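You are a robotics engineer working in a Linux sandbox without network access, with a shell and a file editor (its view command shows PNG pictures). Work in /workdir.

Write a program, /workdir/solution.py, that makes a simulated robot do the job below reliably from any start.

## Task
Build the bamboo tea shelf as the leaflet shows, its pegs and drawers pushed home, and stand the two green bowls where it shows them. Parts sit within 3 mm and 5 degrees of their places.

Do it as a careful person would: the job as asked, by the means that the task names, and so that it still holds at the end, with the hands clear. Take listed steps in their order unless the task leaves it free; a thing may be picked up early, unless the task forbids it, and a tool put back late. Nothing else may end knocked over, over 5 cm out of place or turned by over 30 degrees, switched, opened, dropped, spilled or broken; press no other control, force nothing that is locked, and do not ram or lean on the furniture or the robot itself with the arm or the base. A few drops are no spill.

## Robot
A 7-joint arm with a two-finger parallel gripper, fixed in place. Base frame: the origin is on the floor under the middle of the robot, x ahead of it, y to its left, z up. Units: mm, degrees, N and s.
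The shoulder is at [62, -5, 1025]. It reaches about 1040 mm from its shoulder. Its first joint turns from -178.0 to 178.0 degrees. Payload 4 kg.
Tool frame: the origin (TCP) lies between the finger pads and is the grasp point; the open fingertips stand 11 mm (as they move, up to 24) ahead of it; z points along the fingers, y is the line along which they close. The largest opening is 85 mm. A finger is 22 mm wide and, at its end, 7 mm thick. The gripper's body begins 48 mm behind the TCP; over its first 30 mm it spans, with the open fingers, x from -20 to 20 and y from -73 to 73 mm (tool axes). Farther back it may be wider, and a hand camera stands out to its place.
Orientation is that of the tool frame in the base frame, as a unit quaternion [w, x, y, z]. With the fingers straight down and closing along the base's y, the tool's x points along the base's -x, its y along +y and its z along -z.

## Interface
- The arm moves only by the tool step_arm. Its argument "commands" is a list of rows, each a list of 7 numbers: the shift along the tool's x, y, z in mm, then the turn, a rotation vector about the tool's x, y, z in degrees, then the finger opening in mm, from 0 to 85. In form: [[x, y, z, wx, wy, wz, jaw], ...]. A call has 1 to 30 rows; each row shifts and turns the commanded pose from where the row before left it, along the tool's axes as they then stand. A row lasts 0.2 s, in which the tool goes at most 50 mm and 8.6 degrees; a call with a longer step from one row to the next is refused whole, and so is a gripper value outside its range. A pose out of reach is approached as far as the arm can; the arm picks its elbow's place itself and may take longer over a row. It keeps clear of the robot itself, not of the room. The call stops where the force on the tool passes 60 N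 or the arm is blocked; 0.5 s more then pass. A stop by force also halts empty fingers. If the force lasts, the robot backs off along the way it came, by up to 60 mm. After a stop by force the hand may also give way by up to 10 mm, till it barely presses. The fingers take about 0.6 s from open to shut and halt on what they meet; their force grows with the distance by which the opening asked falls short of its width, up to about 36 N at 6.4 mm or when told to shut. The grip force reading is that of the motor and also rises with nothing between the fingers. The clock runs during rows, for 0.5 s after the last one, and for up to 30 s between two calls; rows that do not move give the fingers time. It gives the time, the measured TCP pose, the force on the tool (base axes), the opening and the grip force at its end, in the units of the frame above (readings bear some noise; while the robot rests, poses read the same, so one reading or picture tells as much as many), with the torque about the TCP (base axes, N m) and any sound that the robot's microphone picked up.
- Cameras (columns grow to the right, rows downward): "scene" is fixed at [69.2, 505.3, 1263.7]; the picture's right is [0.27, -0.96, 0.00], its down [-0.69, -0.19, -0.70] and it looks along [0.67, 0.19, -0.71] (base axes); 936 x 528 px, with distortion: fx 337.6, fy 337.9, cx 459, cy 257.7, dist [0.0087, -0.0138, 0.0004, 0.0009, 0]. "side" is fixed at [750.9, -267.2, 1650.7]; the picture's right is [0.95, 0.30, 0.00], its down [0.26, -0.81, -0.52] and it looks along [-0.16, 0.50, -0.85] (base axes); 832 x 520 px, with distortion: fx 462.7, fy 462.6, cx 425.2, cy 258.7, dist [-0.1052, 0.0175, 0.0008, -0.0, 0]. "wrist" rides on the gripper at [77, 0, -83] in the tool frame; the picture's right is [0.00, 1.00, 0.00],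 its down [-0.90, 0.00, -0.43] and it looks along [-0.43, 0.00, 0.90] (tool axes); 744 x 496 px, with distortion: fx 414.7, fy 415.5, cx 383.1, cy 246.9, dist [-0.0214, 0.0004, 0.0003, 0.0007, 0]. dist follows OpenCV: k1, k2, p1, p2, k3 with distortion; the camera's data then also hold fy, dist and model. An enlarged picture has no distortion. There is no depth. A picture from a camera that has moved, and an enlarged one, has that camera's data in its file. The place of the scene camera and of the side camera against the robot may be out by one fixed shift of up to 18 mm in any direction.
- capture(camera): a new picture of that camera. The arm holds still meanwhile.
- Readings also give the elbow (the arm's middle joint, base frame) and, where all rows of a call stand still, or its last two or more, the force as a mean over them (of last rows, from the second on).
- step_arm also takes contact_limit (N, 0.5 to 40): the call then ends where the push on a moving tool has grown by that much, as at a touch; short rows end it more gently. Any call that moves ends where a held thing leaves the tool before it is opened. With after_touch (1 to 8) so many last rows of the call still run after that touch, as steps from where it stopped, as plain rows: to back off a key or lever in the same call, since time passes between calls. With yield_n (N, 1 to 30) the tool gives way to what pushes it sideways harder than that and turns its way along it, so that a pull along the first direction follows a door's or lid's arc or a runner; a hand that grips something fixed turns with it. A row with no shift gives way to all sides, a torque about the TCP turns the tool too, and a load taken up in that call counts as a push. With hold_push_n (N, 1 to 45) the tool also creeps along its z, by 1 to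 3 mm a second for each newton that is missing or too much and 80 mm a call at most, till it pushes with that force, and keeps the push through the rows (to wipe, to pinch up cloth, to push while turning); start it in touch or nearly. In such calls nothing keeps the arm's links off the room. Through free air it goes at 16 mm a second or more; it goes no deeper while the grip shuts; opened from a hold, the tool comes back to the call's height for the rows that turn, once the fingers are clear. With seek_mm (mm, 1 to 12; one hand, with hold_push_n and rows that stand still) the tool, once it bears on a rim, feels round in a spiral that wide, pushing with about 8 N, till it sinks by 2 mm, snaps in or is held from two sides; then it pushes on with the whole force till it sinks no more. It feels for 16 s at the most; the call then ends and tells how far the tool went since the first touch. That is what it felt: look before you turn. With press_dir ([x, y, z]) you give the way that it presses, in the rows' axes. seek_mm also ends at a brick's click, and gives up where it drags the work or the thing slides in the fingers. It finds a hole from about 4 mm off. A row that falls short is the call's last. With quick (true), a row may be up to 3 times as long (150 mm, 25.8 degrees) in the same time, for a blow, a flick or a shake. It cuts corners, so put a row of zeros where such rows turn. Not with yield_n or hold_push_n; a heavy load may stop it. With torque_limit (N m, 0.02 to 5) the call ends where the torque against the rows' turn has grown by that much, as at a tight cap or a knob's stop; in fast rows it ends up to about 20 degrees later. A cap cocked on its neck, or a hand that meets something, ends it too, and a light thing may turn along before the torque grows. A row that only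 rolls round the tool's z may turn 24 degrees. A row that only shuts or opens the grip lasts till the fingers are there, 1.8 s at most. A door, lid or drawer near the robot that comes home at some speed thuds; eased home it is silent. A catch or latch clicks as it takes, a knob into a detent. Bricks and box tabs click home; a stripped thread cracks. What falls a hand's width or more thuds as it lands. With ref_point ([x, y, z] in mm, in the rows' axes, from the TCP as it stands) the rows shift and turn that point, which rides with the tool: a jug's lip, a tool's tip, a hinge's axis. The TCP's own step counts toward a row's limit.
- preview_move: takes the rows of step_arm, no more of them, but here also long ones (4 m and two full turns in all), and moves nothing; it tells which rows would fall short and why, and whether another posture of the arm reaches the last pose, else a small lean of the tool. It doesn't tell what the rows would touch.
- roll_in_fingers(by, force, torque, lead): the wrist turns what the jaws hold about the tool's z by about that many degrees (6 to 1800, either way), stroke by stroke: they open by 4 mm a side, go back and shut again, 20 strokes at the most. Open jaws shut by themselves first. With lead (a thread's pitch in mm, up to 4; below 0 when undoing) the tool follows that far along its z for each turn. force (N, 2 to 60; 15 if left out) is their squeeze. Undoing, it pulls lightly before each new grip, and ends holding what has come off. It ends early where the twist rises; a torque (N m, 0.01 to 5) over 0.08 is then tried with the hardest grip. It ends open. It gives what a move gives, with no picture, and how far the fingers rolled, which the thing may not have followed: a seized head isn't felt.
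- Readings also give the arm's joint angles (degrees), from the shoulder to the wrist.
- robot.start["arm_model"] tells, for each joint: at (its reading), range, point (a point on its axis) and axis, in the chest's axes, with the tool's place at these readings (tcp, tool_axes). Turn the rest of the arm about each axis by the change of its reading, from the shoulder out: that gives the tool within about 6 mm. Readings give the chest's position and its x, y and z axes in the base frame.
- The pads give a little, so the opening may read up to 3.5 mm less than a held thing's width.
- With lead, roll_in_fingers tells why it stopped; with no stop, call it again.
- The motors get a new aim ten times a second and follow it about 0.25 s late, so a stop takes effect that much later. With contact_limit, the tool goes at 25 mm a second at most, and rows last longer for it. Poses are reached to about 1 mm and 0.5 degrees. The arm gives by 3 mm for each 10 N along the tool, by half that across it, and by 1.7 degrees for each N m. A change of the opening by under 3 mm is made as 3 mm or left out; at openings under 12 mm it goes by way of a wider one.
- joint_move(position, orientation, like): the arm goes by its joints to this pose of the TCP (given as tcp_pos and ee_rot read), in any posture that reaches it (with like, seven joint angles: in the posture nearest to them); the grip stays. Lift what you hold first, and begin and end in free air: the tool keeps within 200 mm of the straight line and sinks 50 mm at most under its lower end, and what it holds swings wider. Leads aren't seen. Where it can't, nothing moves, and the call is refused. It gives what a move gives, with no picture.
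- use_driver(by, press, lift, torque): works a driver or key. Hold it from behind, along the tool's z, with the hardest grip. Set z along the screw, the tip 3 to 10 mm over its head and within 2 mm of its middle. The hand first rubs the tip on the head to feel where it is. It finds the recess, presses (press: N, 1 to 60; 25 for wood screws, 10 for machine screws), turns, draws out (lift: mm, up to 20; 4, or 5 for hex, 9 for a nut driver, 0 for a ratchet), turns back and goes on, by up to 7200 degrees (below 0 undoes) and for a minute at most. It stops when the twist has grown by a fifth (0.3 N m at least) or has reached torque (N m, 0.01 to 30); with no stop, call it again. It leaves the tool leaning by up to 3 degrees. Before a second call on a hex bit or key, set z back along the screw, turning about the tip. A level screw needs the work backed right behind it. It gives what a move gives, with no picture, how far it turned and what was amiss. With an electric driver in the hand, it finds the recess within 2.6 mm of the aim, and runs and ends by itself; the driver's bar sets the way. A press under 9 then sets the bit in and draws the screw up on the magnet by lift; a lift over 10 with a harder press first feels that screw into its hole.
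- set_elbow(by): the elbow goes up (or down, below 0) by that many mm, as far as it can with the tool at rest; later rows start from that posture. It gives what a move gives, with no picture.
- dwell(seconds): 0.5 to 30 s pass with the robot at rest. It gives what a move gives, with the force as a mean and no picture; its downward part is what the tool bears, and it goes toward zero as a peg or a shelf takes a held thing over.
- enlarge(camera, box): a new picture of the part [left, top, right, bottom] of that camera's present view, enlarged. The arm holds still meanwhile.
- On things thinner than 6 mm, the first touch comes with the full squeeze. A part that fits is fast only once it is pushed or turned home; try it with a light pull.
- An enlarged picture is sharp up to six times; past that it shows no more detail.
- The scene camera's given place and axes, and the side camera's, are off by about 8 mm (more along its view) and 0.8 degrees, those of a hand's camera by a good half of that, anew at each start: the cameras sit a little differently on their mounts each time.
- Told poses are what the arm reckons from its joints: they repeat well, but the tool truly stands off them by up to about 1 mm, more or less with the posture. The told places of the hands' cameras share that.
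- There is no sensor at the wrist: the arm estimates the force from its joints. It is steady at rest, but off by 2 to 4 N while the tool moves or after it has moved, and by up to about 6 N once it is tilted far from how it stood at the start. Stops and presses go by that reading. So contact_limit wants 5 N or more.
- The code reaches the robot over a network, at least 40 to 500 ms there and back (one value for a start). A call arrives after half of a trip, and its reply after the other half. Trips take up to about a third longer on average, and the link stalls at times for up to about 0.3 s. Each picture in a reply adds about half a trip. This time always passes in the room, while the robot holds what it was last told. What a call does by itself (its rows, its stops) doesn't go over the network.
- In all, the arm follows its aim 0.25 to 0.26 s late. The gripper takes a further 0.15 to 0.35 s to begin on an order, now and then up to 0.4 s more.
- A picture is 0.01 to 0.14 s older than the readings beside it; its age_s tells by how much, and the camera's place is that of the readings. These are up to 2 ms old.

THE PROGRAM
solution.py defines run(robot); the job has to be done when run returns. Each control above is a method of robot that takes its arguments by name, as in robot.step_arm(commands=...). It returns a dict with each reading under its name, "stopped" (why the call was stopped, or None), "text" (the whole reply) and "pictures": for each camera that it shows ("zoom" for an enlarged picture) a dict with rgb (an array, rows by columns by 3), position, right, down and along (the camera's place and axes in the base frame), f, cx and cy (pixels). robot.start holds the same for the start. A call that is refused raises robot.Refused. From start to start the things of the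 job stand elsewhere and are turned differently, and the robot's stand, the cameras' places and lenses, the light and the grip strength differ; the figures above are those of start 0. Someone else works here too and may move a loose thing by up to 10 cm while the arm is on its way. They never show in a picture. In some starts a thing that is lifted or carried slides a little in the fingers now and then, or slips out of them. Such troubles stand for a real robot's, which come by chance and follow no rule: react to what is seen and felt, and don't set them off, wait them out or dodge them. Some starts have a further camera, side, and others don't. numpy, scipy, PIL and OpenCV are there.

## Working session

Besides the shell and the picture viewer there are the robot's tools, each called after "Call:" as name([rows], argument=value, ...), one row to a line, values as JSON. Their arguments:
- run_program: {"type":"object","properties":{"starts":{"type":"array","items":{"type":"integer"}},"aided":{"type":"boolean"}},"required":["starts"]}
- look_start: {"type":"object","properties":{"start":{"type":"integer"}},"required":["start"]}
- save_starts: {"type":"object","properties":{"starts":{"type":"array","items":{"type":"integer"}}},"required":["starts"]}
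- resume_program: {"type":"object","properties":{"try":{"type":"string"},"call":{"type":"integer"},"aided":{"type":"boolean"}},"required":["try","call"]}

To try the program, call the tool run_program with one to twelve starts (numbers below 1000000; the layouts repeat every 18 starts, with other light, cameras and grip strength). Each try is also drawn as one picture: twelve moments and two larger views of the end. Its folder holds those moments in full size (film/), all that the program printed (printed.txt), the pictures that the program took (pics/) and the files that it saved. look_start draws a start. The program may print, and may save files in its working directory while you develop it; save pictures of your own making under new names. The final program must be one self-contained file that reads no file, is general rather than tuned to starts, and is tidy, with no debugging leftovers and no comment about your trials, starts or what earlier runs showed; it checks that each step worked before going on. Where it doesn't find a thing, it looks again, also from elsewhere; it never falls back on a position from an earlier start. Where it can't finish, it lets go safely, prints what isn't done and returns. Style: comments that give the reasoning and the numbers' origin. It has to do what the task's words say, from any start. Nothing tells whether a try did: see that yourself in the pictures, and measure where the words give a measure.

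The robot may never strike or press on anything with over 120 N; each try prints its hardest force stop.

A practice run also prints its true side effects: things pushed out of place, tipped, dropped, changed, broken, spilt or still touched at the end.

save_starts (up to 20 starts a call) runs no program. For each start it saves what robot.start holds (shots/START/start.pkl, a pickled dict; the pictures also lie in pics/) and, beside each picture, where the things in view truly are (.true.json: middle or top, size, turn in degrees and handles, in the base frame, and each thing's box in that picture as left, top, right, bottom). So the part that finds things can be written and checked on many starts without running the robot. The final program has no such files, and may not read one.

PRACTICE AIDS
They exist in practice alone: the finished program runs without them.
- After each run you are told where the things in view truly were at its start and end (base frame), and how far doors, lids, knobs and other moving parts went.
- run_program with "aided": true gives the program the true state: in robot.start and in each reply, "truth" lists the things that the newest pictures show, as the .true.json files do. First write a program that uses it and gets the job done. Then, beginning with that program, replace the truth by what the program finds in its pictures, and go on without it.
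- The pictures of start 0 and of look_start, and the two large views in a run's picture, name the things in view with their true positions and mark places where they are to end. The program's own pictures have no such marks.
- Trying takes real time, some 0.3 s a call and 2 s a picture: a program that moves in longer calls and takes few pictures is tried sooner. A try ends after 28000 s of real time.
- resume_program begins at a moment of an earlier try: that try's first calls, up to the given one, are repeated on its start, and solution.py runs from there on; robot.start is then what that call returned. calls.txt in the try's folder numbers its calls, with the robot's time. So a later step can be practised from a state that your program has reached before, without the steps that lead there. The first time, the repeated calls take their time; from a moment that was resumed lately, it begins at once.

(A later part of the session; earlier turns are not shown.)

```bash
cd /workdir; cat src/60_job.py src/70_survey.py
```

```text
# ------------------------------------------------------------------ the bench

DOWN = np.diag([-1.0, 1, -1, 1])   # fingers down, closing along y, the camera on the -x side


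class Thing:
    def __init__(self, kind, T):
        self.kind, self.pose, self.shape = kind, T, SHAPES[kind]
        self.place = None      # its place in the shelf's axes, once it is built in
        self.lost = False      # it is not where `pose` says

    @property
    def middle(self):
        return apply(self.pose, self.shape.middle)


@functools.lru_cache(None)
def part_points(kind):
    return skin(SHAPES[kind].pieces, 5)


class Bench:
    """What is on the table, and the moves and looks that every step needs."""

    def __init__(self, robot):
        self.arm = Arm(robot)
        self.things, self.table = [], None
        self.held, self.grip, self.in_hand = None, None, None
        self.failed = []       # poses of the tool at which something went wrong

    def others(self, *leave_out):
        """What may hide a thing from the camera."""
        return [(t.shape, t.pose, -0.2 if t.place is not None or t.kind in FIXTURES else 1.0) for t in self.things
                if t not in leave_out and t is not self.held and not t.lost]

    def clearance(self, points, leave_out=(), most=30.0):
        """The least distance, up to `most`, between points and the table or the things on it."""
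        least = most if self.table is None else min(most, points[:, 2].min() - self.table)
        lo, hi = points.min(0), points.max(0)
        for thing in self.things:
            middle = thing.middle
            if least < 0 or thing in leave_out or thing is self.held or thing.lost or (
                    np.linalg.norm(middle - middle.clip(lo, hi)) > thing.shape.radius + least):
                continue
            local = apply(inv(thing.pose), points)
            local = local[((local > thing.shape.lo - least) & (local < thing.shape.hi + least)).all(1)]
            if len(local):
                least = min(least, thing.shape.gap(local).min())
        return least

    def room(self, tool, gap, *leave_out):
        """The clearance of the hand at a pose, with the fingers that far open."""
        return self.clearance(apply(tool, hand_points(int(round(gap)))), leave_out)

    def in_sight(self, tool, gap, points, *leave_out):
        """The share of some points that the hand's camera would see; it takes in 81 by 59 degrees."""
        camera = tool @ CAMERA_IN_TOOL
        local = apply(inv(camera), points)
        seen = (np.abs(local[:, :2]) < local[:, 2:] * (0.85, 0.57)).all(1)
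        hand = [(finger_shape(gap), tool, 0)] + ([(self.held.shape, tool @ self.in_hand, 0)] if self.held else [])
        for shape, T, _ in self.others(*leave_out) + hand:
            seen &= ~shape.blocks(apply(inv(T), points), apply(inv(T), camera[:3, 3]))
        return seen.mean()

    def awkward(self, tools):
        """A quick cost of tool poses: their lean, their reach, and whether one like them has failed before."""
        leaning = np.degrees(np.arccos(np.clip(-tools[:, 2, 2], -1, 1)))
        cost = np.where(leaning < 66, (leaning / 40) ** 2 + self.arm.kinematics.guess(tools), np.inf)
        for T in self.failed:
            cost += 1.5 * (np.linalg.norm(tools[:, :3, 3] - T[:3, 3], axis=1) < 40) * (
                np.einsum("nij,ij->n", tools[:, :3, :3], T[:3, :3]) > 2.9)
        return cost

    def tight(self, tool, stations, *leave_out):
        """What little room and a strained posture add to that, at a pose and the (pose, opening) round it."""
        kinematics, room = self.arm.kinematics, 4.0
        for T, gap in stations:
            room = min(room, self.room(T, gap, *leave_out))
            if room < 0.7:
                return np.inf
        joints, strain = kinematics.solve([tool])
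        if np.isfinite(strain[0]):
            strain = kinematics.follow([joints[0]] * len(stations), [T for T, _ in stations])[1]
        return max(0, strain.max() - kinematics.guess(tool[None])[0]) + (4 - room) / 6

    def _route(self, goal, joints):
        """The lowest way to a pose that clears everything: up, round as the joints would go, down."""
        arm, kinematics = self.arm, self.arm.kinematics
        load = hand_points(int(round(arm.gap)))
        if self.held:
            load = np.vstack([load, apply(self.in_hand, part_points(self.held.kind))])
        start = arm.aim
        far = distance(start, goal)[0] > 140
        snug = min(25.0, *(self.clearance(apply(T, load)) - 2 for T in (start, goal)))
        for level in min(start[2, 3], goal[2, 3]) + np.r_[-500, 0:400:20]:
            up, down = kinematics.rise(start, level), kinematics.rise(goal, level)[::-1]
            q = kinematics.follow([arm.joints, joints], [up[-1], down[0]])[0]
            count = int(np.clip(np.abs(q[1] - q[0]).max() / 5, 2, 22))
            way = list(kinematics.forward(np.linspace(q[0], q[1], count + 1))[0][1:-1]) if far or count > 6 else []
            points = [apply(T, load) for T in blend([up[-1]] + way + [down[0]], 20)]
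            # A loose thing may have been moved since it was seen; those are up to 55 mm high.
            low = far and self.table is not None and min(p[:, 2].min() for p in points) < self.table + 70
            if not low and all(self.clearance(p) >= (25 if far else snug) for p in points):
                return up, way, down + [goal], q[1]
        raise OutOfReach("no free way for the hand")

    def travel(self, goal, then=()):
        """Go through free air to a pose, in a posture that also reaches the poses `then`."""
        arm, kinematics = self.arm, self.arm.kinematics
        joints, strain = kinematics.solve([goal])
        if not np.isfinite(strain[0]):
            raise OutOfReach("a pose is out of reach")
        up, way, down, over = self._route(goal, joints[0])
        path = up + way + down
        if not arm.reaches(*path, *then):
            # Going by the joints, the tool may stray and sink by 50 mm, so that is done higher up.
            level = max(up[-1][2, 3], down[0][2, 3]) + 70
            path = kinematics.rise(goal, level)[::-1] + [goal]
            if not arm.move(*kinematics.rise(arm.aim, level), step=40) and arm.stopped:
                raise Trouble("the arm did not get where it should: " + arm.stopped)
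            arm.swing(path[0], kinematics.follow(over, path[0])[0][0])
            if not arm.reaches(*path, *then):
                raise OutOfReach("a pose is out of reach")
        arm.glide(*path, step=40, twist=8, rest=1)

    def open_to(self, tool):
        """Whether the hand, with what it holds, can stand at a pose to take a picture."""
        if self.held and self.clearance(apply(tool @ self.in_hand, part_points(self.held.kind))) < 15:
            return False
        return self.room(tool, self.arm.gap) > 15 and self.arm.kinematics.solve([tool])[1][0] < 3

    def looks(self, tools, count, look=None):
        """Pictures from the first `count` of some tool poses that the hand can get to."""
        views = []
        for tool in tools:
            if len(views) < count and self.open_to(tool):
                with contextlib.suppress(OutOfReach):
                    self.travel(tool)
                    views.append((look or self.arm.look)())
        return views


# ------------------------------------------------------------------ choosing a grip

Plan = collections.namedtuple("Plan", "cost grip start goal")
FROM_ABOVE = [shift(z=40), SAME]


class Planner:
    """Finds grips that work at both ends of a part's way, if need be by way of places to set it down."""

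    def __init__(self, bench, thing):
        self.bench, self.thing, self.kinematics = bench, thing, bench.arm.kinematics

    def _rough(self, poses, approach):
        """A lower bound of the cost of each grip at each pose of the part."""
        tools = np.array([g.tool for g in grips(self.thing.kind)])
        tools = ((approach[-1] @ np.array(poses))[None] @ tools[:, None]).reshape(-1, 4, 4)
        cost = self.bench.awkward(tools)
        # A part that slides in sideways wants the camera ahead of the fingers, where it sees the opening.
        way = unit(approach[-1][:2, 3] - approach[-2][:2, 3])
        if np.linalg.norm(approach[-1][:2, 3] - approach[-2][:2, 3]) > 1:
            cost += 2.5 * (1 - unit(tools[:, :2, 0]) @ way)
        return cost.reshape(-1, len(poses))

    def _exact(self, grip, end, approach):
        """What tight room and a strained posture add, with the part coming to `end` by the shifts `approach`."""
        tools = [a @ end @ grip.tool for a in approach]
        stations = [(t, grip.width) for t in tools] + [(backed(tools[-1], way), grip.opening) for way in (0, 30, 80)]
        cost = self.bench.tight(tools[-1], stations, self.thing)
        # The camera should see the part there.
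        points = apply(approach[-1] @ end, part_points(self.thing.kind)[::7])
        return cost + 2 * (np.isfinite(cost) and self.bench.in_sight(tools[-1], grip.width, points, self.thing) < 0.05)

    def _direct(self, starts, goals, approach, most=10):
        """Plans from each of the starts to one of the goals, the easiest first; few are worked out in full."""
        options = grips(self.thing.kind)
        ends = [(poses, self._rough(poses, way), way, set()) for poses, way in ((starts, FROM_ABOVE), (goals, approach))]
        own = np.array([g.cost for g in options], float)
        for _ in range(1500):
            total = own + ends[0][1].min(1) + ends[1][1].min(1)
            g = total.argmin()
            if total[g] > most:
                return
            if not options[g].fits:
                own[g] = np.inf
                continue
            best = [cost[g].argmin() for _, cost, _, _ in ends]
            for (poses, cost, way, done), i in sorted(zip(ends, best), key=lambda end: len(end[0][0])):
                if (g, i) not in done:
                    done.add((g, i))
                    # The bonus ends the search once a plan is nearly as good as any can be.
                    cost[g, i] += self._exact(options[g], poses[i], way) - 0.15
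                    break
            else:
                yield Plan(total[g], options[g], starts[best[0]], goals[best[1]])
                ends[0][1][:, best[0]] = np.inf

    def _twins(self, T):
        return [T @ twin for twin in TWINS.get(self.thing.kind, [SAME])]

    def stages(self, rest):
        """The poses in which the part could be set down, lying that way, clear of other things."""
        bench, shape, poses = self.bench, self.thing.shape, []
        lying = rest @ shift(*-shape.middle)
        lying = raised(lying, -apply(lying, shape.corners)[:, 2].min())
        for mat in bench.things:
            for (x, y), yaw in itertools.product(SPOTS.get(mat.kind, ()), range(0, 360, 30)):
                T = mat.pose @ shift(x, y, 8) @ turn(EZ, yaw) @ lying
                if bench.clearance(apply(raised(T, 13), part_points(self.thing.kind)), (self.thing, mat)) > 20:
                    poses.append(T)
        return poses

    def _via(self, goals, approach, stops):
        if not stops:
            return next(self._direct(self._twins(self.thing.pose), goals, approach), None)
        for rest in STAGE_RESTS.get(self.thing.kind, [SAME]):
            stages = self.stages(rest)
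            for last in itertools.islice(self._direct(stages, goals, approach), 6) if stages else ():
                first = self._via(self._twins(last.start), FROM_ABOVE, stops - 1)
                if first:
                    return first._replace(cost=first.cost + last.cost + 1)

    def plan(self, goal, approach):
        """The next leg of the part's way, and whether it is the last."""
        goals, approach = self._twins(goal), [goal @ a @ inv(goal) for a in approach]
        direct = self._via(goals, approach, 0)
        # A grip that costs more than this is so awkward that two easy ones may be better.
        staged = None if direct and direct.cost < 3 else self._via(goals, approach, 1)
        if direct and not (staged and staged.cost < direct.cost):
            return direct, True
        return staged or self._via(goals, approach, 2) or self._into_the_open(), False

    def _into_the_open(self):
        """Any grip at all that gets a hemmed-in part to a free spot, lying as it does."""
        stages = self.stages(pose(self.thing.pose[:3, :3]))
        return next(self._direct(self._twins(self.thing.pose), stages, FROM_ABOVE, 20), None) if stages else None


# ------------------------------------------------------------------ finding the things

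def from_above(x, y, z, azimuth=None):
    """The tool's pose with the camera at a point, looking straight down, the fingers on the robot's side."""
    facing = turn(EZ, (heading((x, y)) if azimuth is None else azimuth) - 90) @ turn(EX, 180)
    return shift(x, y, z) @ facing @ inv(CAMERA_IN_TOOL)


def overviews(stations):
    """From this height a picture takes in 800 mm of the table, and the hand passes over the leaflet."""
    return [from_above(*apply(turn(EZ, azimuth), (radius, 0, 1190))) for azimuth, radius in stations]


def aimed(frame, point, yaw, tilt, way):
    """The tool turned and tilted against a frame, with a point `way` ahead of the fingers and in clear view."""
    return shift(*apply(frame, point)) @ turn(EZ, heading(frame[:3, 1]) + yaw) @ turn(EY, tilt) @ DOWN @ shift(44, 0, -way)


class Scout(Bench):
    """Finds the things and keeps track of them."""

    def __init__(self, robot):
        super().__init__(robot)
        self.plinth = None
        self.sway = 0          # how far the upper frame leans along the shelf

    def survey(self):
        lens = self.arm.lens
        views = self._find_plinth()
        views += self.sweep()
        lens.balance(views)
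        self._fit_plinth(best_views(views, self.plinth.middle, 6), 15)
        self.table = self.plinth.pose[2, 3]
        self._find_leaflet(views)
        # Close pictures of the plinth with the hand turned several ways tell where the camera sits on the hand,
        # and the far ones how it is turned. The hand is kept 45 mm higher, since the parts are not known yet.
        self.table += 45
        close = self.looks([aimed(self.plinth.pose, (0, 0, 20), yaw, tilt, 155) for yaw, tilt in (
            (90, 0), (180, 25), (270, 0), (180, -5), (90, 30), (270, 25), (135, 10), (225, 10))], 5)
        if self._fit_plinth(views + close, 10) < 0.6:
            raise Trouble("the plinth is not where it seemed to be")
        self.table = self.plinth.pose[2, 3]
        for leaflet in self.things[1:]:
            near = best_views(views, leaflet.pose[:3, 3], 4)
            leaflet.pose = fit(SHAPES["drawing"], leaflet.pose, near, [5, 5, 5, 1, 1, 2], self.others(leaflet))[0]
        for kind, count in LOOSE.items():
            for _ in range(count):
                T, share = find(kind, [SAME], views[-14:], self.others(), *self._whole_table())
                self.things.append(Thing(kind, self.plinth.pose if T is None else T))
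                self.things[-1].lost = share < 0.5
        self.search()
        self._find_mats(views)

    def sweep(self, extra=0):
        """Pictures of the table up to 70 degrees to both sides of the plinth, near and far."""
        middle = heading(self.plinth.middle)
        stations = ((15, 420), (48, 420), (47, 560), (38, 700), (13, 700), (-13, 700), (-38, 700), (-47, 560), (-48, 420), (-15, 420))
        return self.looks(overviews([(middle + a * (1 + extra), r - 60 * extra) for a, r in stations]), len(stations))

    def _whole_table(self):
        middle = self.plinth.middle[:2]
        return np.r_[np.maximum(middle - 620, (-150, -1000)), self.table], np.r_[np.minimum(middle + 620, 1050), self.table + 18]

    def _fit_plinth(self, views, reach):
        self.plinth.pose, share, _ = fit(self.plinth.shape, self.plinth.pose, views, [10, 10, 10, 0.1, 0.1, 3],
                                         self.others(self.plinth), reach, self.arm.lens)
        return share

    def _find_plinth(self):
        """Look further and further to the sides until the plinth shows; neither the table's height nor the
        camera's mounting is known yet, so both are fitted along with each guess."""
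        lens, shape, views = self.arm.lens, SHAPES["plinth"], []
        for azimuths in ((-40, -15, 15, 40), (65, 28, 0, -28, -65), (-90, -115, 90, 115)):
            views += self.looks(overviews([(a, 540) for a in azimuths]), 5)
            lens.balance(views)
            fits = []
            for T in guesses("plinth", [SAME], views, [], (-300, -850, 600), (950, 850, 900), 12)[:6]:
                for turned in (T, T @ turn(EZ, 180)):
                    near = best_views(views, T[:3, 3], 4)
                    found, share, count = fit(shape, turned, near, [20, 20, 20, 0.1, 0.1, 5], [], 25, lens)
                    fits.append((share * count / (count + 40), found, lens.fix))
                    lens.fix = SAME
            score, T, fix = max(fits, key=lambda f: f[0], default=(0, None, None))
            if score > 0.5:
                self.plinth, lens.fix = Thing("plinth", T), fix
                self.plinth.place = SAME
                self.things = [self.plinth]
                return views
        raise Trouble("the plinth was not found")

    def _find_leaflet(self, views):
        lo, hi = self._whole_table()
        T, share = find("drawing", [SAME], views, self.others(), lo + (0, 0, 10), hi + (0, 0, 5), 5.0)
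        if share > 0.45:
            self.things.append(Thing("leaflet", T))

    def _find_mats(self, views):
        """The grey boards have no colour to find them by, but each is square with the parts packed on it."""
        for kind, part, places in (("rack", "tall upright", [shift(x, 10) for x in (-92, -46)]),
                                   ("mat", "long board", [shift(-92, 0) @ turn(EZ, 90)])):
            fits = []
            for thing, place, yaw in itertools.product(self.things, places, (0, 180)):
                if thing.kind == part and not thing.lost:
                    T = shift(*thing.middle[:2], self.table) @ turn(EZ, heading(thing.pose[:3, 0]) + yaw) @ inv(place)
                    fits.append(fit(SHAPES[kind], T, best_views(views, T[:3, 3], 4), [8, 8, 0.1, 0.1, 0.1, 3], self.others(), 8))
            T, share, _ = max(fits, key=lambda f: f[1], default=(None, 0, 0))
            if share > 0.45:
                self.things.append(Thing(kind, T))

    def around(self, point):
        """Four pictures from above, round a point."""
        x, y = point[:2] * np.clip(np.linalg.norm(point[:2]), 430, 720) / np.linalg.norm(point[:2])
        spots = [apply(turn(EZ, heading(point) + a), (75, 0, 0)) + (x, y, 0) for a in (45, 135, 225, 315, 0, 90, 180, 270)]
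        self.arm.jaw = 85.0
        return self.looks([from_above(a, b, self.table + height) for height in (340, 440) for a, b, _ in spots], 4)

    def search_round(self, point):
        """Find lost parts near a point: a moved thing goes 100 mm at most, a dropped one rolls about as far."""
        views = self.around(point)
        self.check_loose(views, point, 250)
        lo, hi = np.r_[point[:2] - 190, self.table], np.r_[point[:2] + 190, self.table]
        for thing in self.things:
            if not thing.lost:
                continue
            best = None, 0.5
            # It lies on the table or a grey board, or else on the shelf. A wrong way up fits about half
            # the edges and the right way three quarters or more.
            for tilt, (low, high) in itertools.product([SAME] + TILTS, ((0, 25), (25, 165))):
                rests = [tilt @ rest for rest in RESTS.get(thing.kind, [SAME])]
                if best[1] < 0.72:
                    best = max(best, find(thing.kind, rests, views, self.others(), lo + low * EZ, hi + high * EZ), key=lambda f: f[1])
            if best[0] is not None:
                thing.pose, thing.lost = best[0], False

    def search(self):
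        """Look for the lost parts round where they were; then over the whole table, and closely at what may be them."""
        for thing in self.things:
            if thing.lost:
                self.search_round(thing.middle)
        for extra in (0, 0.5):
            views = self.sweep(extra) if any(t.lost for t in self.things) else []
            self.check_loose(views, self.plinth.middle, 2000)
            for thing in self.things:
                if thing.lost:
                    T, _ = find(thing.kind, RESTS.get(thing.kind, [SAME]), views, self.others(), *self._whole_table())
                    if T is not None:
                        self.search_round(apply(T, thing.shape.middle))

    def refit(self, thing, views, reach=6.0):
        """Fit a loose part anew. False if the pictures should show it there and do not."""
        def fitted(height):
            return fit(thing.shape, raised(thing.pose, height), views, spread, self.others(thing), reach)

        spread = [5, 5, 3] + [200 / thing.shape.radius] * 3
        T, share, count = fitted(0)
        if share < 0.7 and count >= 20:
            # From above, a wrong height still fits half the edges.
            T, share, count = max([(T, share, count)] + [f for f in map(fitted, (-16, -8, 8, 16)) if f[1] > share + 0.15],
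                                  key=lambda f: f[1])
        if share >= 0.5 and count >= 20:
            thing.pose = T
        return share >= 0.5 or count < 20

    def check_loose(self, views, point, radius):
        """Fit the loose parts round a point anew. False if one of them is gone."""
        near = [t for t in self.things if t.kind in LOOSE and t.place is None and not t.lost and t is not self.held
                and np.linalg.norm((t.middle - point)[:2]) < radius]
        for thing in near if views else ():
            thing.lost = not self.refit(thing, best_views(views, thing.middle, 4))
        return not any(t.lost for t in near)

    def built(self):
        return [t for t in self.things if t.place is not None]

    def site(self, step):
        """Where a step's part belongs, as the shelf stands now."""
        return self.plinth.pose @ leaning(step.kind, step.place, self.sway)

    def fit_built(self, parts, views, spread, reach, sway):
        """Fit built parts as one body; gives the shelf's pose as they have it, and the share of edges seen."""
        others = self.others(*parts)
        if self.held:
            others += [(self.held.shape, view.tool @ self.in_hand, 1.0) for view in views]
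        shape = Shape.union([(t.shape, leaning(t.kind, t.place, sway)) for t in parts])
        T, share, count = fit(shape, self.plinth.pose, views, spread, others, reach)
        return (T, share) if count >= 20 else (self.plinth.pose, 1.0)

    def move_shelf(self, T, sway):
        """The shelf can only slide and turn on the table, and sway."""
        back, now = np.linalg.inv(self.plinth.pose), shift(*T[:2, 3], self.table) @ turn(EZ, heading(T[:3, 0]))
        for t in self.built():
            t.pose = now @ leaning(t.kind, t.place, sway) @ inv(leaning(t.kind, t.place, self.sway)) @ back @ t.pose
        self.sway = sway

    def _fit_frame(self, views, reach):
        """The shelf's pose, the share of its edges that was seen, and its sway."""
        frame = [t for t in self.built() if t.kind in FRAME]

        def fitted(sway, way=0.7):
            return *self.fit_built(frame, views, [way, way, 0.5, 0.05, 0.05, way / 3], max(way, 2), sway), sway

        # A few edges fit in many ways, so the shelf counts as swayed or moved only if that fits clearly better.
        best = first = fitted(self.sway)
        if any(t.kind == "short board" for t in frame) and (first[1] < 0.7 or self.sway):
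            best = max(map(fitted, range(-10, 11, 2)), key=lambda f: f[1] + 0.05 * (f[2] == 0) + 0.03 * (f[2] == self.sway))
        if best[1] < 0.8 and reach > 2:
            moved = max((fitted(sway, reach) for sway in {0, best[2]}), key=lambda f: f[1])
            if moved[1] > max(first[1] + 0.12, best[1] + 0.03):
                return moved
        return best

    def fit_shelf(self, views, reach):
        T, share, sway = self._fit_frame(views, reach)
        if share < 0.45:
            raise Trouble("the shelf does not show where it stood")
        self.move_shelf(T, sway)

    def register(self, views, reach):
        """Fit the shelf to pictures from unlike postures. In each the arm is up to 1 mm off in its own way,
        so the shelf is put at the mean and each picture's camera is shifted to agree with that."""
        fits = [(view, *self._fit_frame([view], reach)) for view in views]
        fits = [f for f in fits if f[2] >= 0.5]
        if not fits:
            raise Trouble("the shelf does not show where it stood")
        mean = np.mean([difference(self.plinth.pose, T) for _, T, _, _ in fits], 0)
        self.move_shelf(self.plinth.pose @ small_pose(mean), max(fits, key=lambda f: f[2])[3])
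        for view, T, _, _ in fits:
            view.told, view.tool = (self.plinth.pose @ inv(T) @ P for P in (view.told, view.tool))
        return [f[0] for f in fits]

    def find_shelf(self):
        """Look at the shelf from the front and from above, and search for it if it is not where it stood."""
        self.arm.jaw = 85.0
        top = max(apply(t.place, t.shape.corners)[:, 2].max() for t in self.built())
        views = self.looks([aimed(self.plinth.pose, (x, y, top / 2), yaw, tilt, way) for way in (210, 260) for x, y, yaw, tilt in (
            (-50, -50, 90, 0), (0, 0, 180, 25), (50, -50, 270, 0), (0, -30, 135, 15), (0, -30, 225, 15))], 3)
        for reach in (5, 14):
            with contextlib.suppress(Trouble):
                return self.register(views, reach)
        more = views + self.around(self.plinth.middle)
        here = np.r_[self.plinth.middle[:2], self.table]
        loose = [(t.shape, t.pose) for t in self.things if t.kind in FIXTURES]
        best = self.plinth.pose, 0.5, 0
        for T in guesses("plinth", [SAME], more, loose, here - (130, 130, 0), here + (130, 130, 4), 8)[:6]:
            for turned in (T, T @ turn(EZ, 180)):
                self.move_shelf(turned, 0)
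                best = max(best, self._fit_frame(more, 14), key=lambda f: f[1])
        self.move_shelf(best[0], best[2])
        return self.register(views, 5)
```

```bash
cd /workdir; cat src/30_vision.py; cat dev/debug.py dev/log.sh dev/build.sh dev/chk.py
```

```text
# ------------------------------------------------------------------ pictures

class Lens:
    """What a camera's pictures share: the correction of its told place and axes, and its colour cast."""

    def __init__(self):
        self.fix, self.cast = np.eye(4), np.zeros(2)

    def balance(self, views):
        """The brighter half of a picture from high up is mostly the grey table."""
        self.cast = np.median([np.median(v.hue[v.brightness > np.median(v.brightness)], 0) for v in views], 0)


class View:
    """One picture with its camera. A hand camera's view also knows the tool's pose and the fingers."""

    def __init__(self, picture, lens, tool=None, gap=None):
        self.rgb = np.ascontiguousarray(picture["rgb"][:, :, :3])
        self.height, self.width = self.rgb.shape[:2]
        self.f = np.array([picture["f"], picture.get("fy", picture["f"])], float)
        self.centre = np.array([picture["cx"], picture["cy"]], float)
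        self.dist = np.array(picture.get("dist", np.zeros(5)), float)
        axes = np.array([picture["right"], picture["down"], picture["along"]], float).T
        self.told = pose(Rotation.from_matrix(axes).as_matrix(), picture["position"])
        self.lens, self.tool = lens, tool
        self.fingers = None if gap is None else finger_shape(gap)
        self.smooth = cv2.GaussianBlur(self.rgb.astype(np.float32), (0, 0), 0.7)
        self.brightness = self.smooth.mean(2)

    def hue(self):
        """Red against blue, and green against both, as log ratios, which shade hardly changes."""
        return np.log(self.smooth + 6) @ np.float32([[1, -0.5], [0, 1], [-1, -0.5]])

    def showing(self, colours):
        """The pixels of any of these colours. Grey lies within 0.12 and 0.03 of the cast; the limits are
        midway between it and the parts' hues, and gloss inside a part counts as the part."""
        warm, green = np.moveaxis(self.hue - self.lens.cast, 2, 0)
        wood = (warm > 0.25) | ((warm > 0.03) & (green < -0.022) & (warm - 3 * green > 0.15))
        kinds = {BAMBOO: (warm > 0.22) & (green > -0.01), WALNUT: wood & (green < 0), BRASS: wood,
                 GREEN: (green - 0.3 * warm > 0.065) & (warm < 0.2) & (self.brightness > 18)}
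        mask = np.any([kinds[c] for c in set(colours)], 0).astype(np.uint8)
        mask = cv2.morphologyEx(mask, cv2.MORPH_OPEN, np.ones((3, 3)))
        return ndimage.binary_fill_holes(cv2.morphologyEx(mask, cv2.MORPH_CLOSE, np.ones((3, 3))))

    def covered(self, things, colours=None):
        """The pixels on the fingers and on the given shapes at their poses, or on their pieces of some colours."""
        mask = np.zeros((self.height, self.width), np.uint8)
        for shape, T in things + ([(self.fingers, self.tool)] if self.fingers else []):
            for colour, piece in zip(shape.colours, shape.pieces):
                local = apply(inv(self.pose) @ T, piece)
                if local[:, 2].max() > 10 and (colours is None or colour in colours):
                    cv2.fillConvexPoly(mask, cv2.convexHull(np.int32(np.round(self.pixels(local)))), 1)
        return mask

    def edge_distances(self):
        """For each of eight directions, how far each pixel is from an edge that runs about that way."""
        image = np.uint8(60 * np.log(self.smooth / 8 + 1))
        edge = cv2.Canny(image, 14, 30, L2gradient=True) > 0
        dx, dy = (cv2.Sobel(image, cv2.CV_32F, *order) for order in ((1, 0), (0, 1)))
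        across = np.arctan2(2 * np.sum(dx * dy, 2), np.sum(dx * dx - dy * dy, 2)) * 4 / np.pi
        return np.array([cv2.distanceTransform(np.uint8(~(edge & (np.abs((across - k) % 8 - 4) < 0.9))), cv2.DIST_L2, 3)
                         for k in range(8)]).astype(np.float16)

    @property
    def pose(self):
        return self.told @ self.lens.fix

    def pixels(self, local):
        """Pixels of points given in the camera's axes."""
        x, y = (local[..., :2] / np.maximum(local[..., 2:], 1.0)).clip(-2, 2).T
        k1, k2, p1, p2, k3 = self.dist
        r2 = x * x + y * y
        k = 1 + r2 * (k1 + r2 * (k2 + r2 * k3))
        bent = np.array([x * k + 2 * p1 * x * y + p2 * (r2 + 2 * x * x), y * k + p1 * (r2 + 2 * y * y) + 2 * p2 * x * y])
        return bent.T * self.f + self.centre

    def project(self, points):
        return self.pixels(apply(inv(self.pose), points))

    def inside(self, pixels, margin=0):
        return ((pixels >= margin) & (pixels <= np.array([self.width, self.height]) - 1 - margin)).all(-1)

    def rays(self, pixels):
        K = np.array([[self.f[0], 0, self.centre[0]], [0, self.f[1], self.centre[1]], [0, 0, 1]])
        flat = cv2.undistortPoints(np.asarray(pixels, float).reshape(-1, 1, 2), K, self.dist).reshape(-1, 2)
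        return np.c_[flat, np.ones(len(flat))] @ self.pose[:3, :3].T

    def on_level(self, pixels, z):
        rays, eye = self.rays(pixels), self.pose[:3, 3]
        return eye + rays * ((z - eye[2]) / np.minimum(rays[:, 2], -1e-3))[:, None]

    def sample(self, image, pixels):
        shape = pixels.shape[:-1]
        grid = pixels.reshape(shape[0], -1, 2).astype(np.float32)
        out = cv2.remap(image, grid, None, cv2.INTER_LINEAR, borderMode=cv2.BORDER_REPLICATE)
        return out.reshape(shape + image.shape[2:])


class Edges:
    """The edge points of a shape that one view should show, and the picture's edges near them."""

    def __init__(self, view, shape, T, others, reach):
        self.view, self.shape = view, shape
        eye_world = view.pose[:3, 3]
        eye = apply(inv(T), eye_world)
        sight = eye - shape.points
        outline = np.sum(sight * shape.normal_a, 1) * np.sum(sight * shape.normal_b, 1) < 0
        local = apply(inv(view.pose) @ T, shape.points)
        keep = (outline | ~shape.facet) & (local[:, 2] > 20) & view.inside(view.pixels(local), 3)
        index = np.flatnonzero(keep)
        index = index[~shape.blocks(shape.points[index], eye)]
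        for other, place, grow in others + ([(view.fingers, view.tool, 1.5)] if view.fingers else []):
            back = inv(place)
            index = index[~other.blocks(apply(back @ T, shape.points[index]), apply(back, eye_world), grow)]
        self.points, self.count = shape.points[index], len(index)
        if not self.count:
            return
        self.outline, self.hollow = outline[index], shape.hollow[index]
        self.at = view.project(apply(T, self.points))
        step = view.project(apply(T, self.points + 0.5 * shape.along[index])) - self.at
        self.scale = view.f[0] / local[index, 2]
        self.tangent = unit(step)
        self.normal = self.tangent[:, ::-1] * (1, -1)
        # An edge seen end on has no direction, and two that nearly coincide blur into one.
        self.weight = np.where(self.hollow, 0.3, 1.0) * (np.linalg.norm(step, axis=1) > 0.1 * self.scale)
        i, j = cKDTree(self.at).query_pairs(3 + 1.5 * self.scale.mean(), output_type="ndarray").T
        apart = np.abs(np.sum((self.at[i] - self.at[j]) * self.normal[i], 1))
        twin = (apart < 3) & (np.abs(np.sum(self.normal[i] * self.normal[j], 1)) > 0.95) & (
            np.linalg.norm(np.cross(self.points[i] - self.points[j], shape.along[index[i]]), axis=1) > 1.0)
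        crowded = np.zeros(self.count, bool)
        crowded[i[twin]] = crowded[j[twin]] = True
        self.weight *= np.where(crowded, np.where(self.outline, 0.4, 0.1), 1.0)
        self._search(reach)

    def _search(self, reach):
        """Find the colour steps across each edge point: offsets (px) and strengths (0 to 1)."""
        offsets = np.arange(-reach - 1.5, reach + 1.51, 0.5)
        beside = np.array([-1.5, 0, 1.5])
        grid = (self.at[:, None, None] + offsets[None, :, None, None] * self.normal[:, None, None]
                + beside[None, None, :, None] * self.tangent[:, None, None])
        profile = self.view.sample(self.view.smooth, grid).mean(2)
        change = profile[:, 2:] - profile[:, :-2]
        # Shadows and gloss change the brightness alone, so a change of hue counts for more.
        grey = change.mean(2, keepdims=True)
        slope = np.sqrt(grey[..., 0] ** 2 + 4 * np.mean((change - grey) ** 2, 2))
        left, mid, right = slope[:, :-2], slope[:, 1:-1], slope[:, 2:]
        peak = (mid > left) & (mid >= right)
        place = offsets[2:-2] + 0.25 * (left - right) / np.minimum(left - 2 * mid + right, -1e-6)
        level = mid / (0.03 * profile.mean(2)[:, 2:-2] + 1.5)
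        strength = np.where(peak, level ** 2 / (1 + level ** 2), 0)
        strength *= np.sqrt(mid / np.maximum(mid.max(1, keepdims=True), 1e-6))
        best = np.argsort(-strength, 1)[:, :5]
        self.found = np.take_along_axis(place, best, 1)
        self.strength = np.take_along_axis(strength, best, 1)

    def slopes(self, T, lens):
        """How fast each point moves across its edge as the shape at T, and the lens if given, shift and turn."""
        local, steps = inv(self.view.pose) @ T, [small_pose(0.01 * e) for e in np.eye(6)]
        moved = [local @ step for step in steps] + [inv(step) @ local for step in steps if lens]
        return np.array([np.sum((self.view.pixels(apply(M, self.points)) - self.at) * self.normal, 1) for M in moved]).T / 0.01

    def pull(self, offset, sigma):
        """Each point's way to the picture's edges within about sigma, and its trust in that."""
        miss = self.found - offset[:, None]
        like = self.strength * np.exp(-0.5 * (miss / sigma) ** 2)
        total = like.sum(1)
        return (like * miss).sum(1) / np.maximum(total, 1e-9), self.weight * total / (total + 0.15)


def fit(shape, start, views, spread, others=(), reach=6.0, lens=None):
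    """Move a shape till its edges lie on the pictures' edges.

    spread: how far it may be from `start` (three shifts, three turns; its own axes).
    reach: how far (mm) the edges are looked for at first.
    lens: if given, that camera's mounting is fitted too.
    Returns the pose, the share of its edges that was found, and their number.
    """
    T, others, size = start.copy(), list(others), 12 if lens else 6
    # In each posture the arm stands off its told pose in its own way, by up to 1 mm. So the last picture
    # counts as right, and each of the others may slip a little against it.
    slips = np.zeros((len(views), 3))
    prior = 1 / np.r_[spread, ([6] * 3 + [1] * 3) if lens else [], [0.4] * (slips.size - 3), [0.01] * 3] ** 2
    while True:
        sets = []
        for i, view in enumerate(views):
            scale = view.f[0] / max(60, np.linalg.norm(apply(T, shape.middle) - view.pose[:3, 3]))
            pixels, here = max(2.5, reach * scale), T @ shift(*slips[i])
            edges = Edges(view, shape, here, others, pixels)
            if edges.count >= 8:
                J = np.zeros((edges.count, len(prior)))
                J[:, :size] = edges.slopes(here, lens)
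                J[:, size + 3 * i:size + 3 * i + 3] = J[:, :3]
                sets.append((edges, pixels, J))
        if not sets:
            return T, 0.0, 0
        sofar = np.r_[difference(start, T), difference(SAME, lens.fix) if lens else [], slips.ravel()]
        d = np.zeros(len(prior))
        for narrow in (0.6, 0.6, 0.45, 0.45, 0.3, 0.3):
            A, b = np.diag(prior), -prior * (sofar + d)
            for edges, pixels, J in sets:
                sigma = max(0.8, narrow * pixels)
                way, trust = edges.pull(J @ d, sigma)
                # Points along one edge share their errors: about eight count as one.
                w = trust / (8 * (0.5 * sigma) ** 2)
                A, b = A + J.T @ (J * w[:, None]), b + J.T @ (w * way)
            d += np.linalg.solve(A, b)
        T, slips = T @ small_pose(d[:6]), slips + d[size:].reshape(-1, 3)
        if lens:
            lens.fix = lens.fix @ small_pose(d[6:12])
        if reach < 0.7:
            break
        reach *= 0.55
    found = total = 0.0
    for edges, pixels, J in sets:
        close = np.abs(edges.found - (J @ d)[:, None]) < np.maximum(1.0, 0.5 * edges.scale)[:, None]
        found += np.sum(edges.weight * (close * edges.strength > 0.3).any(1))
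        total += edges.weight.sum()
    return T, found / max(total, 1e-6), int(total)


# ------------------------------------------------------------------ finding things

def spaced(points, count):
    """The indices of some of the points, spread as widely as they can be."""
    chosen, apart = [], np.linalg.norm(points - points.mean(0), axis=1)
    for _ in range(min(count, len(points))):
        chosen.append(int(apart.argmax()))
        way = np.linalg.norm(points - points[chosen[-1]], axis=1)
        apart = np.minimum(apart, way) if len(chosen) > 1 else way
    return chosen


def carve(views, colours, known, lo, hi, step):
    """A grid over a box of space: how many views see these colours at each cell; -1 if any sees another.

    A thing that is known already may hide a cell, and its own colours say nothing.
    """
    def distances(mask):
        return cv2.distanceTransform(np.uint8(~mask), cv2.DIST_L2, 3)

    maps = []
    for view in views:
        covered, alike = (distances(view.covered(known, some) > 0) < 4 for some in (None, colours + [PRINT]))
        maps.append((view, distances(view.showing(colours) & ~alike), distances(covered)))

    def vote(cells, size):
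        votes, alive = np.zeros(len(cells), np.int8), np.arange(len(cells))
        for view, to_colour, to_covered in maps:
            local = apply(inv(view.pose), cells[alive])
            pixels = view.pixels(local)
            seen = (local[:, 2] > 30) & view.inside(pixels)
            x, y = np.int32(np.round(pixels[seen])).T
            slack = 0.8 * size * view.f[0] / local[seen, 2]
            near, mute = to_colour[y, x] < slack, to_covered[y, x] < slack
            votes[alive[seen][near]] += 1
            votes[alive[seen][~near & ~mute]] = -1
            alive = alive[votes[alive] >= 0]
        return votes

    # Blocks of 3 x 3 x 3 cells are tried first; only those that show the colours are looked into.
    size = np.int32(np.ceil((hi - lo) / (3 * step)))
    blocks = vote(lo + step * (3 * np.indices(size).reshape(3, -1).T + 1), 3 * step).reshape(size)
    votes = blocks.repeat(3, 0).repeat(3, 1).repeat(3, 2)
    cells = np.argwhere(votes > 0)
    for first in range(0, len(cells), 200000):
        some = cells[first:first + 200000]
        votes[tuple(some.T)] = vote(lo + step * some, step)
    return votes


def edge_scores(shape, turns, which, places, views, blur):
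    """How well the edges of a shape, turned by turns[which] about its middle at `places`, lie on the pictures'."""
    plain = np.flatnonzero(~shape.hollow & ~shape.facet)
    pick = plain[spaced(shape.points[plain], 70)]
    points, along, a, b = (np.einsum("tij,nj->tni", turns, v[pick]) for v in (
        shape.points - shape.middle, shape.along, shape.normal_a, shape.normal_b))
    good, total = np.zeros(len(places)), np.zeros(len(places))
    for view in views:
        R, eye = view.pose[:3, :3], view.pose[:3, 3]
        rows = np.flatnonzero(view.inside(view.project(places)) & ((places - eye) @ R[:, 2] > 50))
        if not len(rows):
            continue
        t = which[rows]
        sight = points[t] + (places[rows] - eye)[:, None]
        facing = (np.sum(sight * a[t], 2) < 0) | (np.sum(sight * b[t], 2) < 0)
        local, way = (sight @ R).reshape(-1, 3), (along[t] @ R).reshape(-1, 3)
        pixels = view.pixels(local)
        x, y = np.int32(np.round(pixels)).clip(0, (view.width - 1, view.height - 1)).T
        run = way[:, :2] - local[:, :2] * (way[:, 2] / local[:, 2])[:, None]
        direction = np.int32(np.round(np.arctan2(run[:, 1], run[:, 0]) * 8 / np.pi)) % 8
        miss = np.float32(view.edge_distances[direction, y, x]) * local[:, 2] / view.f[0]
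        counts = facing & (view.inside(pixels) & (view.covered([])[y, x] == 0)).reshape(facing.shape)
        good[rows] += np.sum(counts * np.exp(-0.5 * (miss / blur) ** 2).reshape(facing.shape), 1)
        total[rows] += counts.sum(1)
    return good / (total + 20)


def guesses(kind, rests, views, known, lo, hi, step=4.0):
    """Likely poses, the best first, for a part whose lowest point lies in the box from lo to hi."""
    shape = SHAPES[kind]
    rim = shape.radius + 2 * step
    origin = np.array(lo) - (rim, rim, 2 * step)
    votes = carve(views, shape.colours, known, origin, np.array(hi) + (rim, rim, 2 * rim), step)
    cells = np.argwhere(votes >= min(2, len(views)))
    core = np.vstack([v - np.clip(0.4 * (v - v.mean(0)), -4, 4) for v in shape.pieces]) - shape.middle
    core = core[spaced(core, 20)]
    count = int(2 * np.pi * shape.radius / step)
    turns, which, places = [], [], []
    for rest in rests:
        foot = origin + step * cells + (0, 0, apply(rest, shape.corners - shape.middle)[:, 2].min())
        fitting = cells[((foot > np.array(lo) - step / 2) & (foot < np.array(hi) + step / 2)).all(1)]
        for yaw in np.arange(count) * 360 / count:
            R = (turn(EZ, yaw) @ rest)[:3, :3]
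            # Two of the twenty points may miss, as at a slot or in a glare; half must be seen.
            left, wrong, right = fitting, np.zeros(len(fitting)), np.zeros(len(fitting))
            for offset in np.int32(np.round(core @ R.T / step)):
                vote = votes[tuple((left + offset).T)]
                wrong, right = wrong + (vote < 0), right + (vote > 0)
                left, wrong, right = left[wrong <= 2], wrong[wrong <= 2], right[wrong <= 2]
            left = left[right > len(core) / 2]
            which += [len(turns)] * len(left)
            places.append(origin + step * left)
            turns.append(R)
    if not which:
        return []
    some = np.random.default_rng(0).permutation(len(which))[:12000]
    turns, which, places = np.array(turns), np.array(which)[some], np.vstack(places)[some]
    scores = edge_scores(shape, turns, which, places, views, 0.6 * step)
    found = []
    while len(found) < 16 and scores.max() > 0.15:
        best = scores.argmax()
        found.append(pose(turns[which[best]], places[best]) @ shift(*-shape.middle))
        # Poses that differ by little, or only by a twin turn, would end in the same fit.
        alike = np.max([np.einsum("tij,ij->t", turns, (found[-1] @ twin)[:3, :3]) for twin in TWINS.get(kind, [SAME])], 0) > 2.8
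        scores[alike[which] & (np.linalg.norm(places - places[best], axis=1) < 0.3 * shape.radius + 2 * step)] = 0
    return found


def best_views(views, point, count):
    """The views that have a point nearest and most nearly in their middle."""
    local = np.array([apply(inv(v.pose), point) for v in views])
    cost = np.linalg.norm(local, axis=1) ** 3 / np.maximum(local[:, 2], 1) ** 2
    return [views[i] for i in np.argsort(cost)[:count] if views[i].inside(views[i].project(point), -60)]


def find(kind, rests, views, known, lo, hi, step=4.0):
    """The best fit of a part in a box of space: its pose and the share of its edges that was seen."""
    shape = SHAPES[kind]

    def fitted(T):
        near = best_views(views, apply(T, shape.middle), 4)
        T, share, count = fit(shape, T, near, [2 * step] * 3 + [400 / shape.radius] * 3, known, 1.5 * step)
        if kind in LOOSE and apply(T, shape.corners)[:, 2].min() < lo[2] - 5:
            share = 0.0
        return T, share * count / (count + 10), (share - 0.5) * count

    # The flat grey boards hide nothing.
    starts = guesses(kind, rests, views, [(s, at) for s, at, _ in known if GREY not in s.colours], lo, hi, step)[:5]
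    best = max(map(fitted, starts), key=lambda f: f[1], default=(None, 0.0))
    if best[1] > 0.4 and kind in LOOSE:
        # Turned over or end for end, a part has much the same outline; the right way explains more edges.
        flips = [best[0] @ shift(*shape.middle) @ turn(axis, 180) @ shift(*-shape.middle) for axis in (EX, EY, EZ)]
        flips = [T for T in flips if max((T[2, :3] @ rest[2, :3] for rest in rests)) > 0.7]
        best = max([best] + [fitted(T) for T in flips], key=lambda f: f[2] * (1.03 if f is best else 1))
    return best[:2]

import pickle, os, time as _time, builtins
_log=open('log.txt','w')
def log(*a): builtins.print(*a,file=_log,flush=True)
_spy=[None]
def print(*a): log('##',*a,_spy[0].n if _spy[0] else ''); builtins.print(*a)
BUDGET=1300; _fit=fit; _count=[0]; _quiet=[False]
def _overlay(view,shape,T,others):
    im=view.rgb.copy(); e=Edges(view,shape,T,list(others),3)
    if e.count:
        for a,w in zip(e.at,e.weight): cv2.circle(im,(int(a[0]*16),int(a[1]*16)),10,(255,0,0) if w>0.5 else (0,120,255),-1,cv2.LINE_AA,4)
    return im
def fit(shape,start,views,spread,others=(),reach=6.0,lens=None,**kw):
    import sys
    T,s,n=_fit(shape,start,views,spread,others,reach,lens,**kw)
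    f=sys._getframe(1); who=f.f_code.co_name
    if who=='fit_built': who=f.f_back.f_code.co_name
    if who=='fitted' and f.f_code.co_name=='fit_built':
        if f.f_locals['sway']!=f.f_locals['self'].sway: return T,s,n
        who='frame'
    if f.f_code.co_name=='fit_built' and f.f_back.f_code.co_name in ('<listcomp>','entered') and f.f_locals['reach']==1.5: return T,s,n
    if who=='<listcomp>': who=f.f_back.f_code.co_name
    if views and who not in ('find',) and f.f_back.f_code.co_name not in ('find','<listcomp>'):
        name=next((k for k,v in SHAPES.items() if v is shape),'').replace(' ','_')
        _count[0]+=1
        log(f'   fit{_count[0]:03d} {who} {name} at {np.round(T[:3,3],1)} moved {np.round(difference(start,T),1)} share {s:.2f} n {n} pic {getattr(views[-1],"call",0)}')
        if not _quiet[0]:
            os.makedirs('fits',exist_ok=True)
            cv2.imwrite(f'fits/{_count[0]:03d}.jpg',_overlay(views[-1],shape,T,others)[:,:,::-1],[1,85])
    return T,s,n
class Spy:
    def __init__(s,r): _spy[0]=s; s._r=r; s.start=r.start; s.Refused=r.Refused; s.n=0; s.log=open('moves.txt','w'); s.truths=open('truths.pkl','wb')
    def __getattr__(s,k):
        f=getattr(s._r,k)
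        def g(**kw):
            s.n+=1
            if s.n>BUDGET or _time.time()-_t0>2400: raise SystemError('budget')
            try: r=f(**kw)
            except s.Refused as e:
                log(f'   [{s.n}] REFUSED',k,e); raise
            extra=[l for l in r['text'].split('\n') if not l.startswith(('time_s','tcp_pos','ee_rot','contact_force','wrist_torque','finger_gap','gripper_force','joint angles','elbow','chest','joints allow','taken','every row','stopped in row','mean force')) and 'times; it has' not in l]
            if extra: log(f'   [{s.n}] {k}:',extra)
            if r.get('stopped'): log(f'   [{s.n}] STOP',r['stopped'] if 'as much as was asked' not in r['stopped'] else 'touch')
            s.log.write(f"{s.n} {k} rows={len(kw.get('commands',[]))} { {a:b for a,b in kw.items() if a in ('contact_limit','hold_push_n','seek_mm')} } t={r.get('time_s')} p={r.get('tcp_pos')} q={r.get('ee_rot')} F={r.get('contact_force')} M={r.get('wrist_torque')} gap={r.get('finger_gap')} gf={r.get('gripper_force')} j={r.get('joint angles')} {'STOP' if r.get('stopped') else ''}\n"); s.log.flush()
            if 'truth' in r and k=='capture': s.truth=r['truth']; pickle.dump((s.n,r['truth']),s.truths); s.truths.flush()
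            return r
        return g
_move=Arm.move
def _move2(self,*a,**k):
    r=_move(self,*a,**k); self.robot.log.write(f"   off {np.round(self.tool[:3,3]-self.aim[:3,3],1)} {np.round(rotvec(self.tool@inv(self.aim)),1)} {r}\n"); return r
Arm.move=_move2
_look=Arm.look
def _look2(self,box=None):
    v=_look(self,box); v.call=self.robot.n; return v
Arm.look=_look2
_wl=Builder.against_home
def _wl2(self,step):
    r=_wl(self,step); log('   way_left',np.round(difference(SAME,r),1),'F',self.arm.force); return r
Builder.against_home=_wl2
np.set_printoptions(precision=2,suppress=True,linewidth=200)
_mv=Scout.move_shelf
def _mv2(self,T,sway):
    if sway!=self.sway: log('   SWAY',sway,self.arm.robot.n)
    _mv(self,T,sway)
Scout.move_shelf=_mv2
_en=Builder.entered
def _en2(self,step):
    q=_quiet[0]; r=_en(self,step); log('   ENTERED',round(r,1),'nominal',np.round(difference(self.plinth.pose@step.place,self.arm.tool@self.in_hand)+(32,0,0,0,0,0),1),'F',self.arm.force,self.arm.robot.n); return r
Builder.entered=_en2
_ms=Builder.way_left
def _ms2(self,thing,step,views):
    r=_ms(self,thing,step,views); log('   MEASURE',thing.kind,None if r is None else np.round(difference(self.plinth.pose@step.place,thing.pose),1)); return r
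Builder.way_left=_ms2


def save_state(B,k):
    pickle.dump(dict(kin={k:v for k,v in B.arm.kinematics.__dict__.items()},sway=B.sway,fix=B.arm.lens.fix,cast=B.arm.lens.cast,table=B.table,aim=B.arm.aim,jaw=B.arm.jaw,things=[(t.kind,t.pose,t.place,t.lost) for t in B.things]),open(f'state{k}.pkl','wb'))
def load_state(robot,path):
    d=pickle.load(open(path,'rb'))
    if not isinstance(d,dict):
        st=pickle.load(open('/workdir/shots/0/start.pkl','rb'))
        d=dict(kin=Kinematics(st).__dict__,fix=d[0],cast=d[1],table=d[2],aim=d[3],jaw=d[4],things=[t+(False,) for t in d[5]])
    init=Kinematics.__init__; Kinematics.__init__=lambda s,_: s.__dict__.update(d['kin'])
    B=Builder(robot); Kinematics.__init__=init
    B.arm.lens.fix,B.arm.lens.cast,B.table,B.arm.aim,B.arm.jaw=d['fix'],d['cast'],d['table'],d['aim'],d['jaw']
    for kind,T,place,lost in d['things']:
        t=Thing(kind,T); t.lost=lost
        if place is not None: t.place=SAME if kind=='plinth' else next(s.place for s in STEPS if s.kind==kind and np.allclose(s.place,place))
        B.things.append(t)
    B.plinth=B.things[0]
    return B

def _mem():
    import resource; return resource.getrusage(resource.RUSAGE_SELF).ru_maxrss//1024
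_st=Builder.standing
def _st2(self,close,base):
    a=np.round(difference(base,close.tool@self.in_hand),1); _st(self,close,base); log('   STANDING',self.held.kind,a,np.round(difference(base,close.tool@self.in_hand),1),self.arm.robot.n)
Builder.standing=_st2
#!/bin/bash
# compact view of a log: dev/log.sh run [from-regex] [lines]
awk "/${2:-STEP}/,0" /workdir/runs/$1/log.txt | grep -vE "${4:-refit|measure |home  at}" | sed -E 's/ at \[[^]]*\]//; s/ +/ /g; s/\[ /[/g; s/moved //; s/share //; s/-0\. /0 /g; s/-0\.\]/0]/g' | cut -c1-120 | head -${3:-80}
#!/bin/bash
cd /workdir; cat src/*.py "$@" > solution.py; python3 -m py_compile solution.py && echo built; date
"""lines: name | plinth x y | three short uprights | two tall | short board | two pegs | two drawers | two bowls (x y each)"""
import sys,numpy as np
for l in sys.stdin:
    if not l.strip(): continue
    name,*v=l.split(); P=np.array(v,float).reshape(-1,2); o=P[0]; U=P[1:4]
    d=max((a-b for a in U for b in U),key=np.linalg.norm); ex=d/np.linalg.norm(d); ey=np.array([-ex[1],ex[0]])
    if (U.mean(0)-o)@ey<0: ex,ey=-ex,-ey
    Q=np.c_[(P-o)@ex,(P-o)@ey][1:]
    G=[('up',[(-115,10),(0,10),(115,10)]),('tall',[(-90,10),(30,10)]),('sb',[(-30,10)]),('peg',[(-86.5,10),(26.5,10)]),('drw',[(-57.5,1.5),(57.5,1.5)]),('bowl',[(-30,10),(88,10)])]
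    i=0;out=[];worst=0
    for k,g in G:
        q=Q[i:i+len(g)]; i+=len(g); e=q[np.argsort(q[:,0])]-g; worst=max(worst,np.linalg.norm(e,axis=1).max())
        out.append(k+' '+' '.join(f'({a:.1f},{b:.1f})' for a,b in e))
    print(name,f'worst {worst:.1f} |',' '.join(out[2:]))
```

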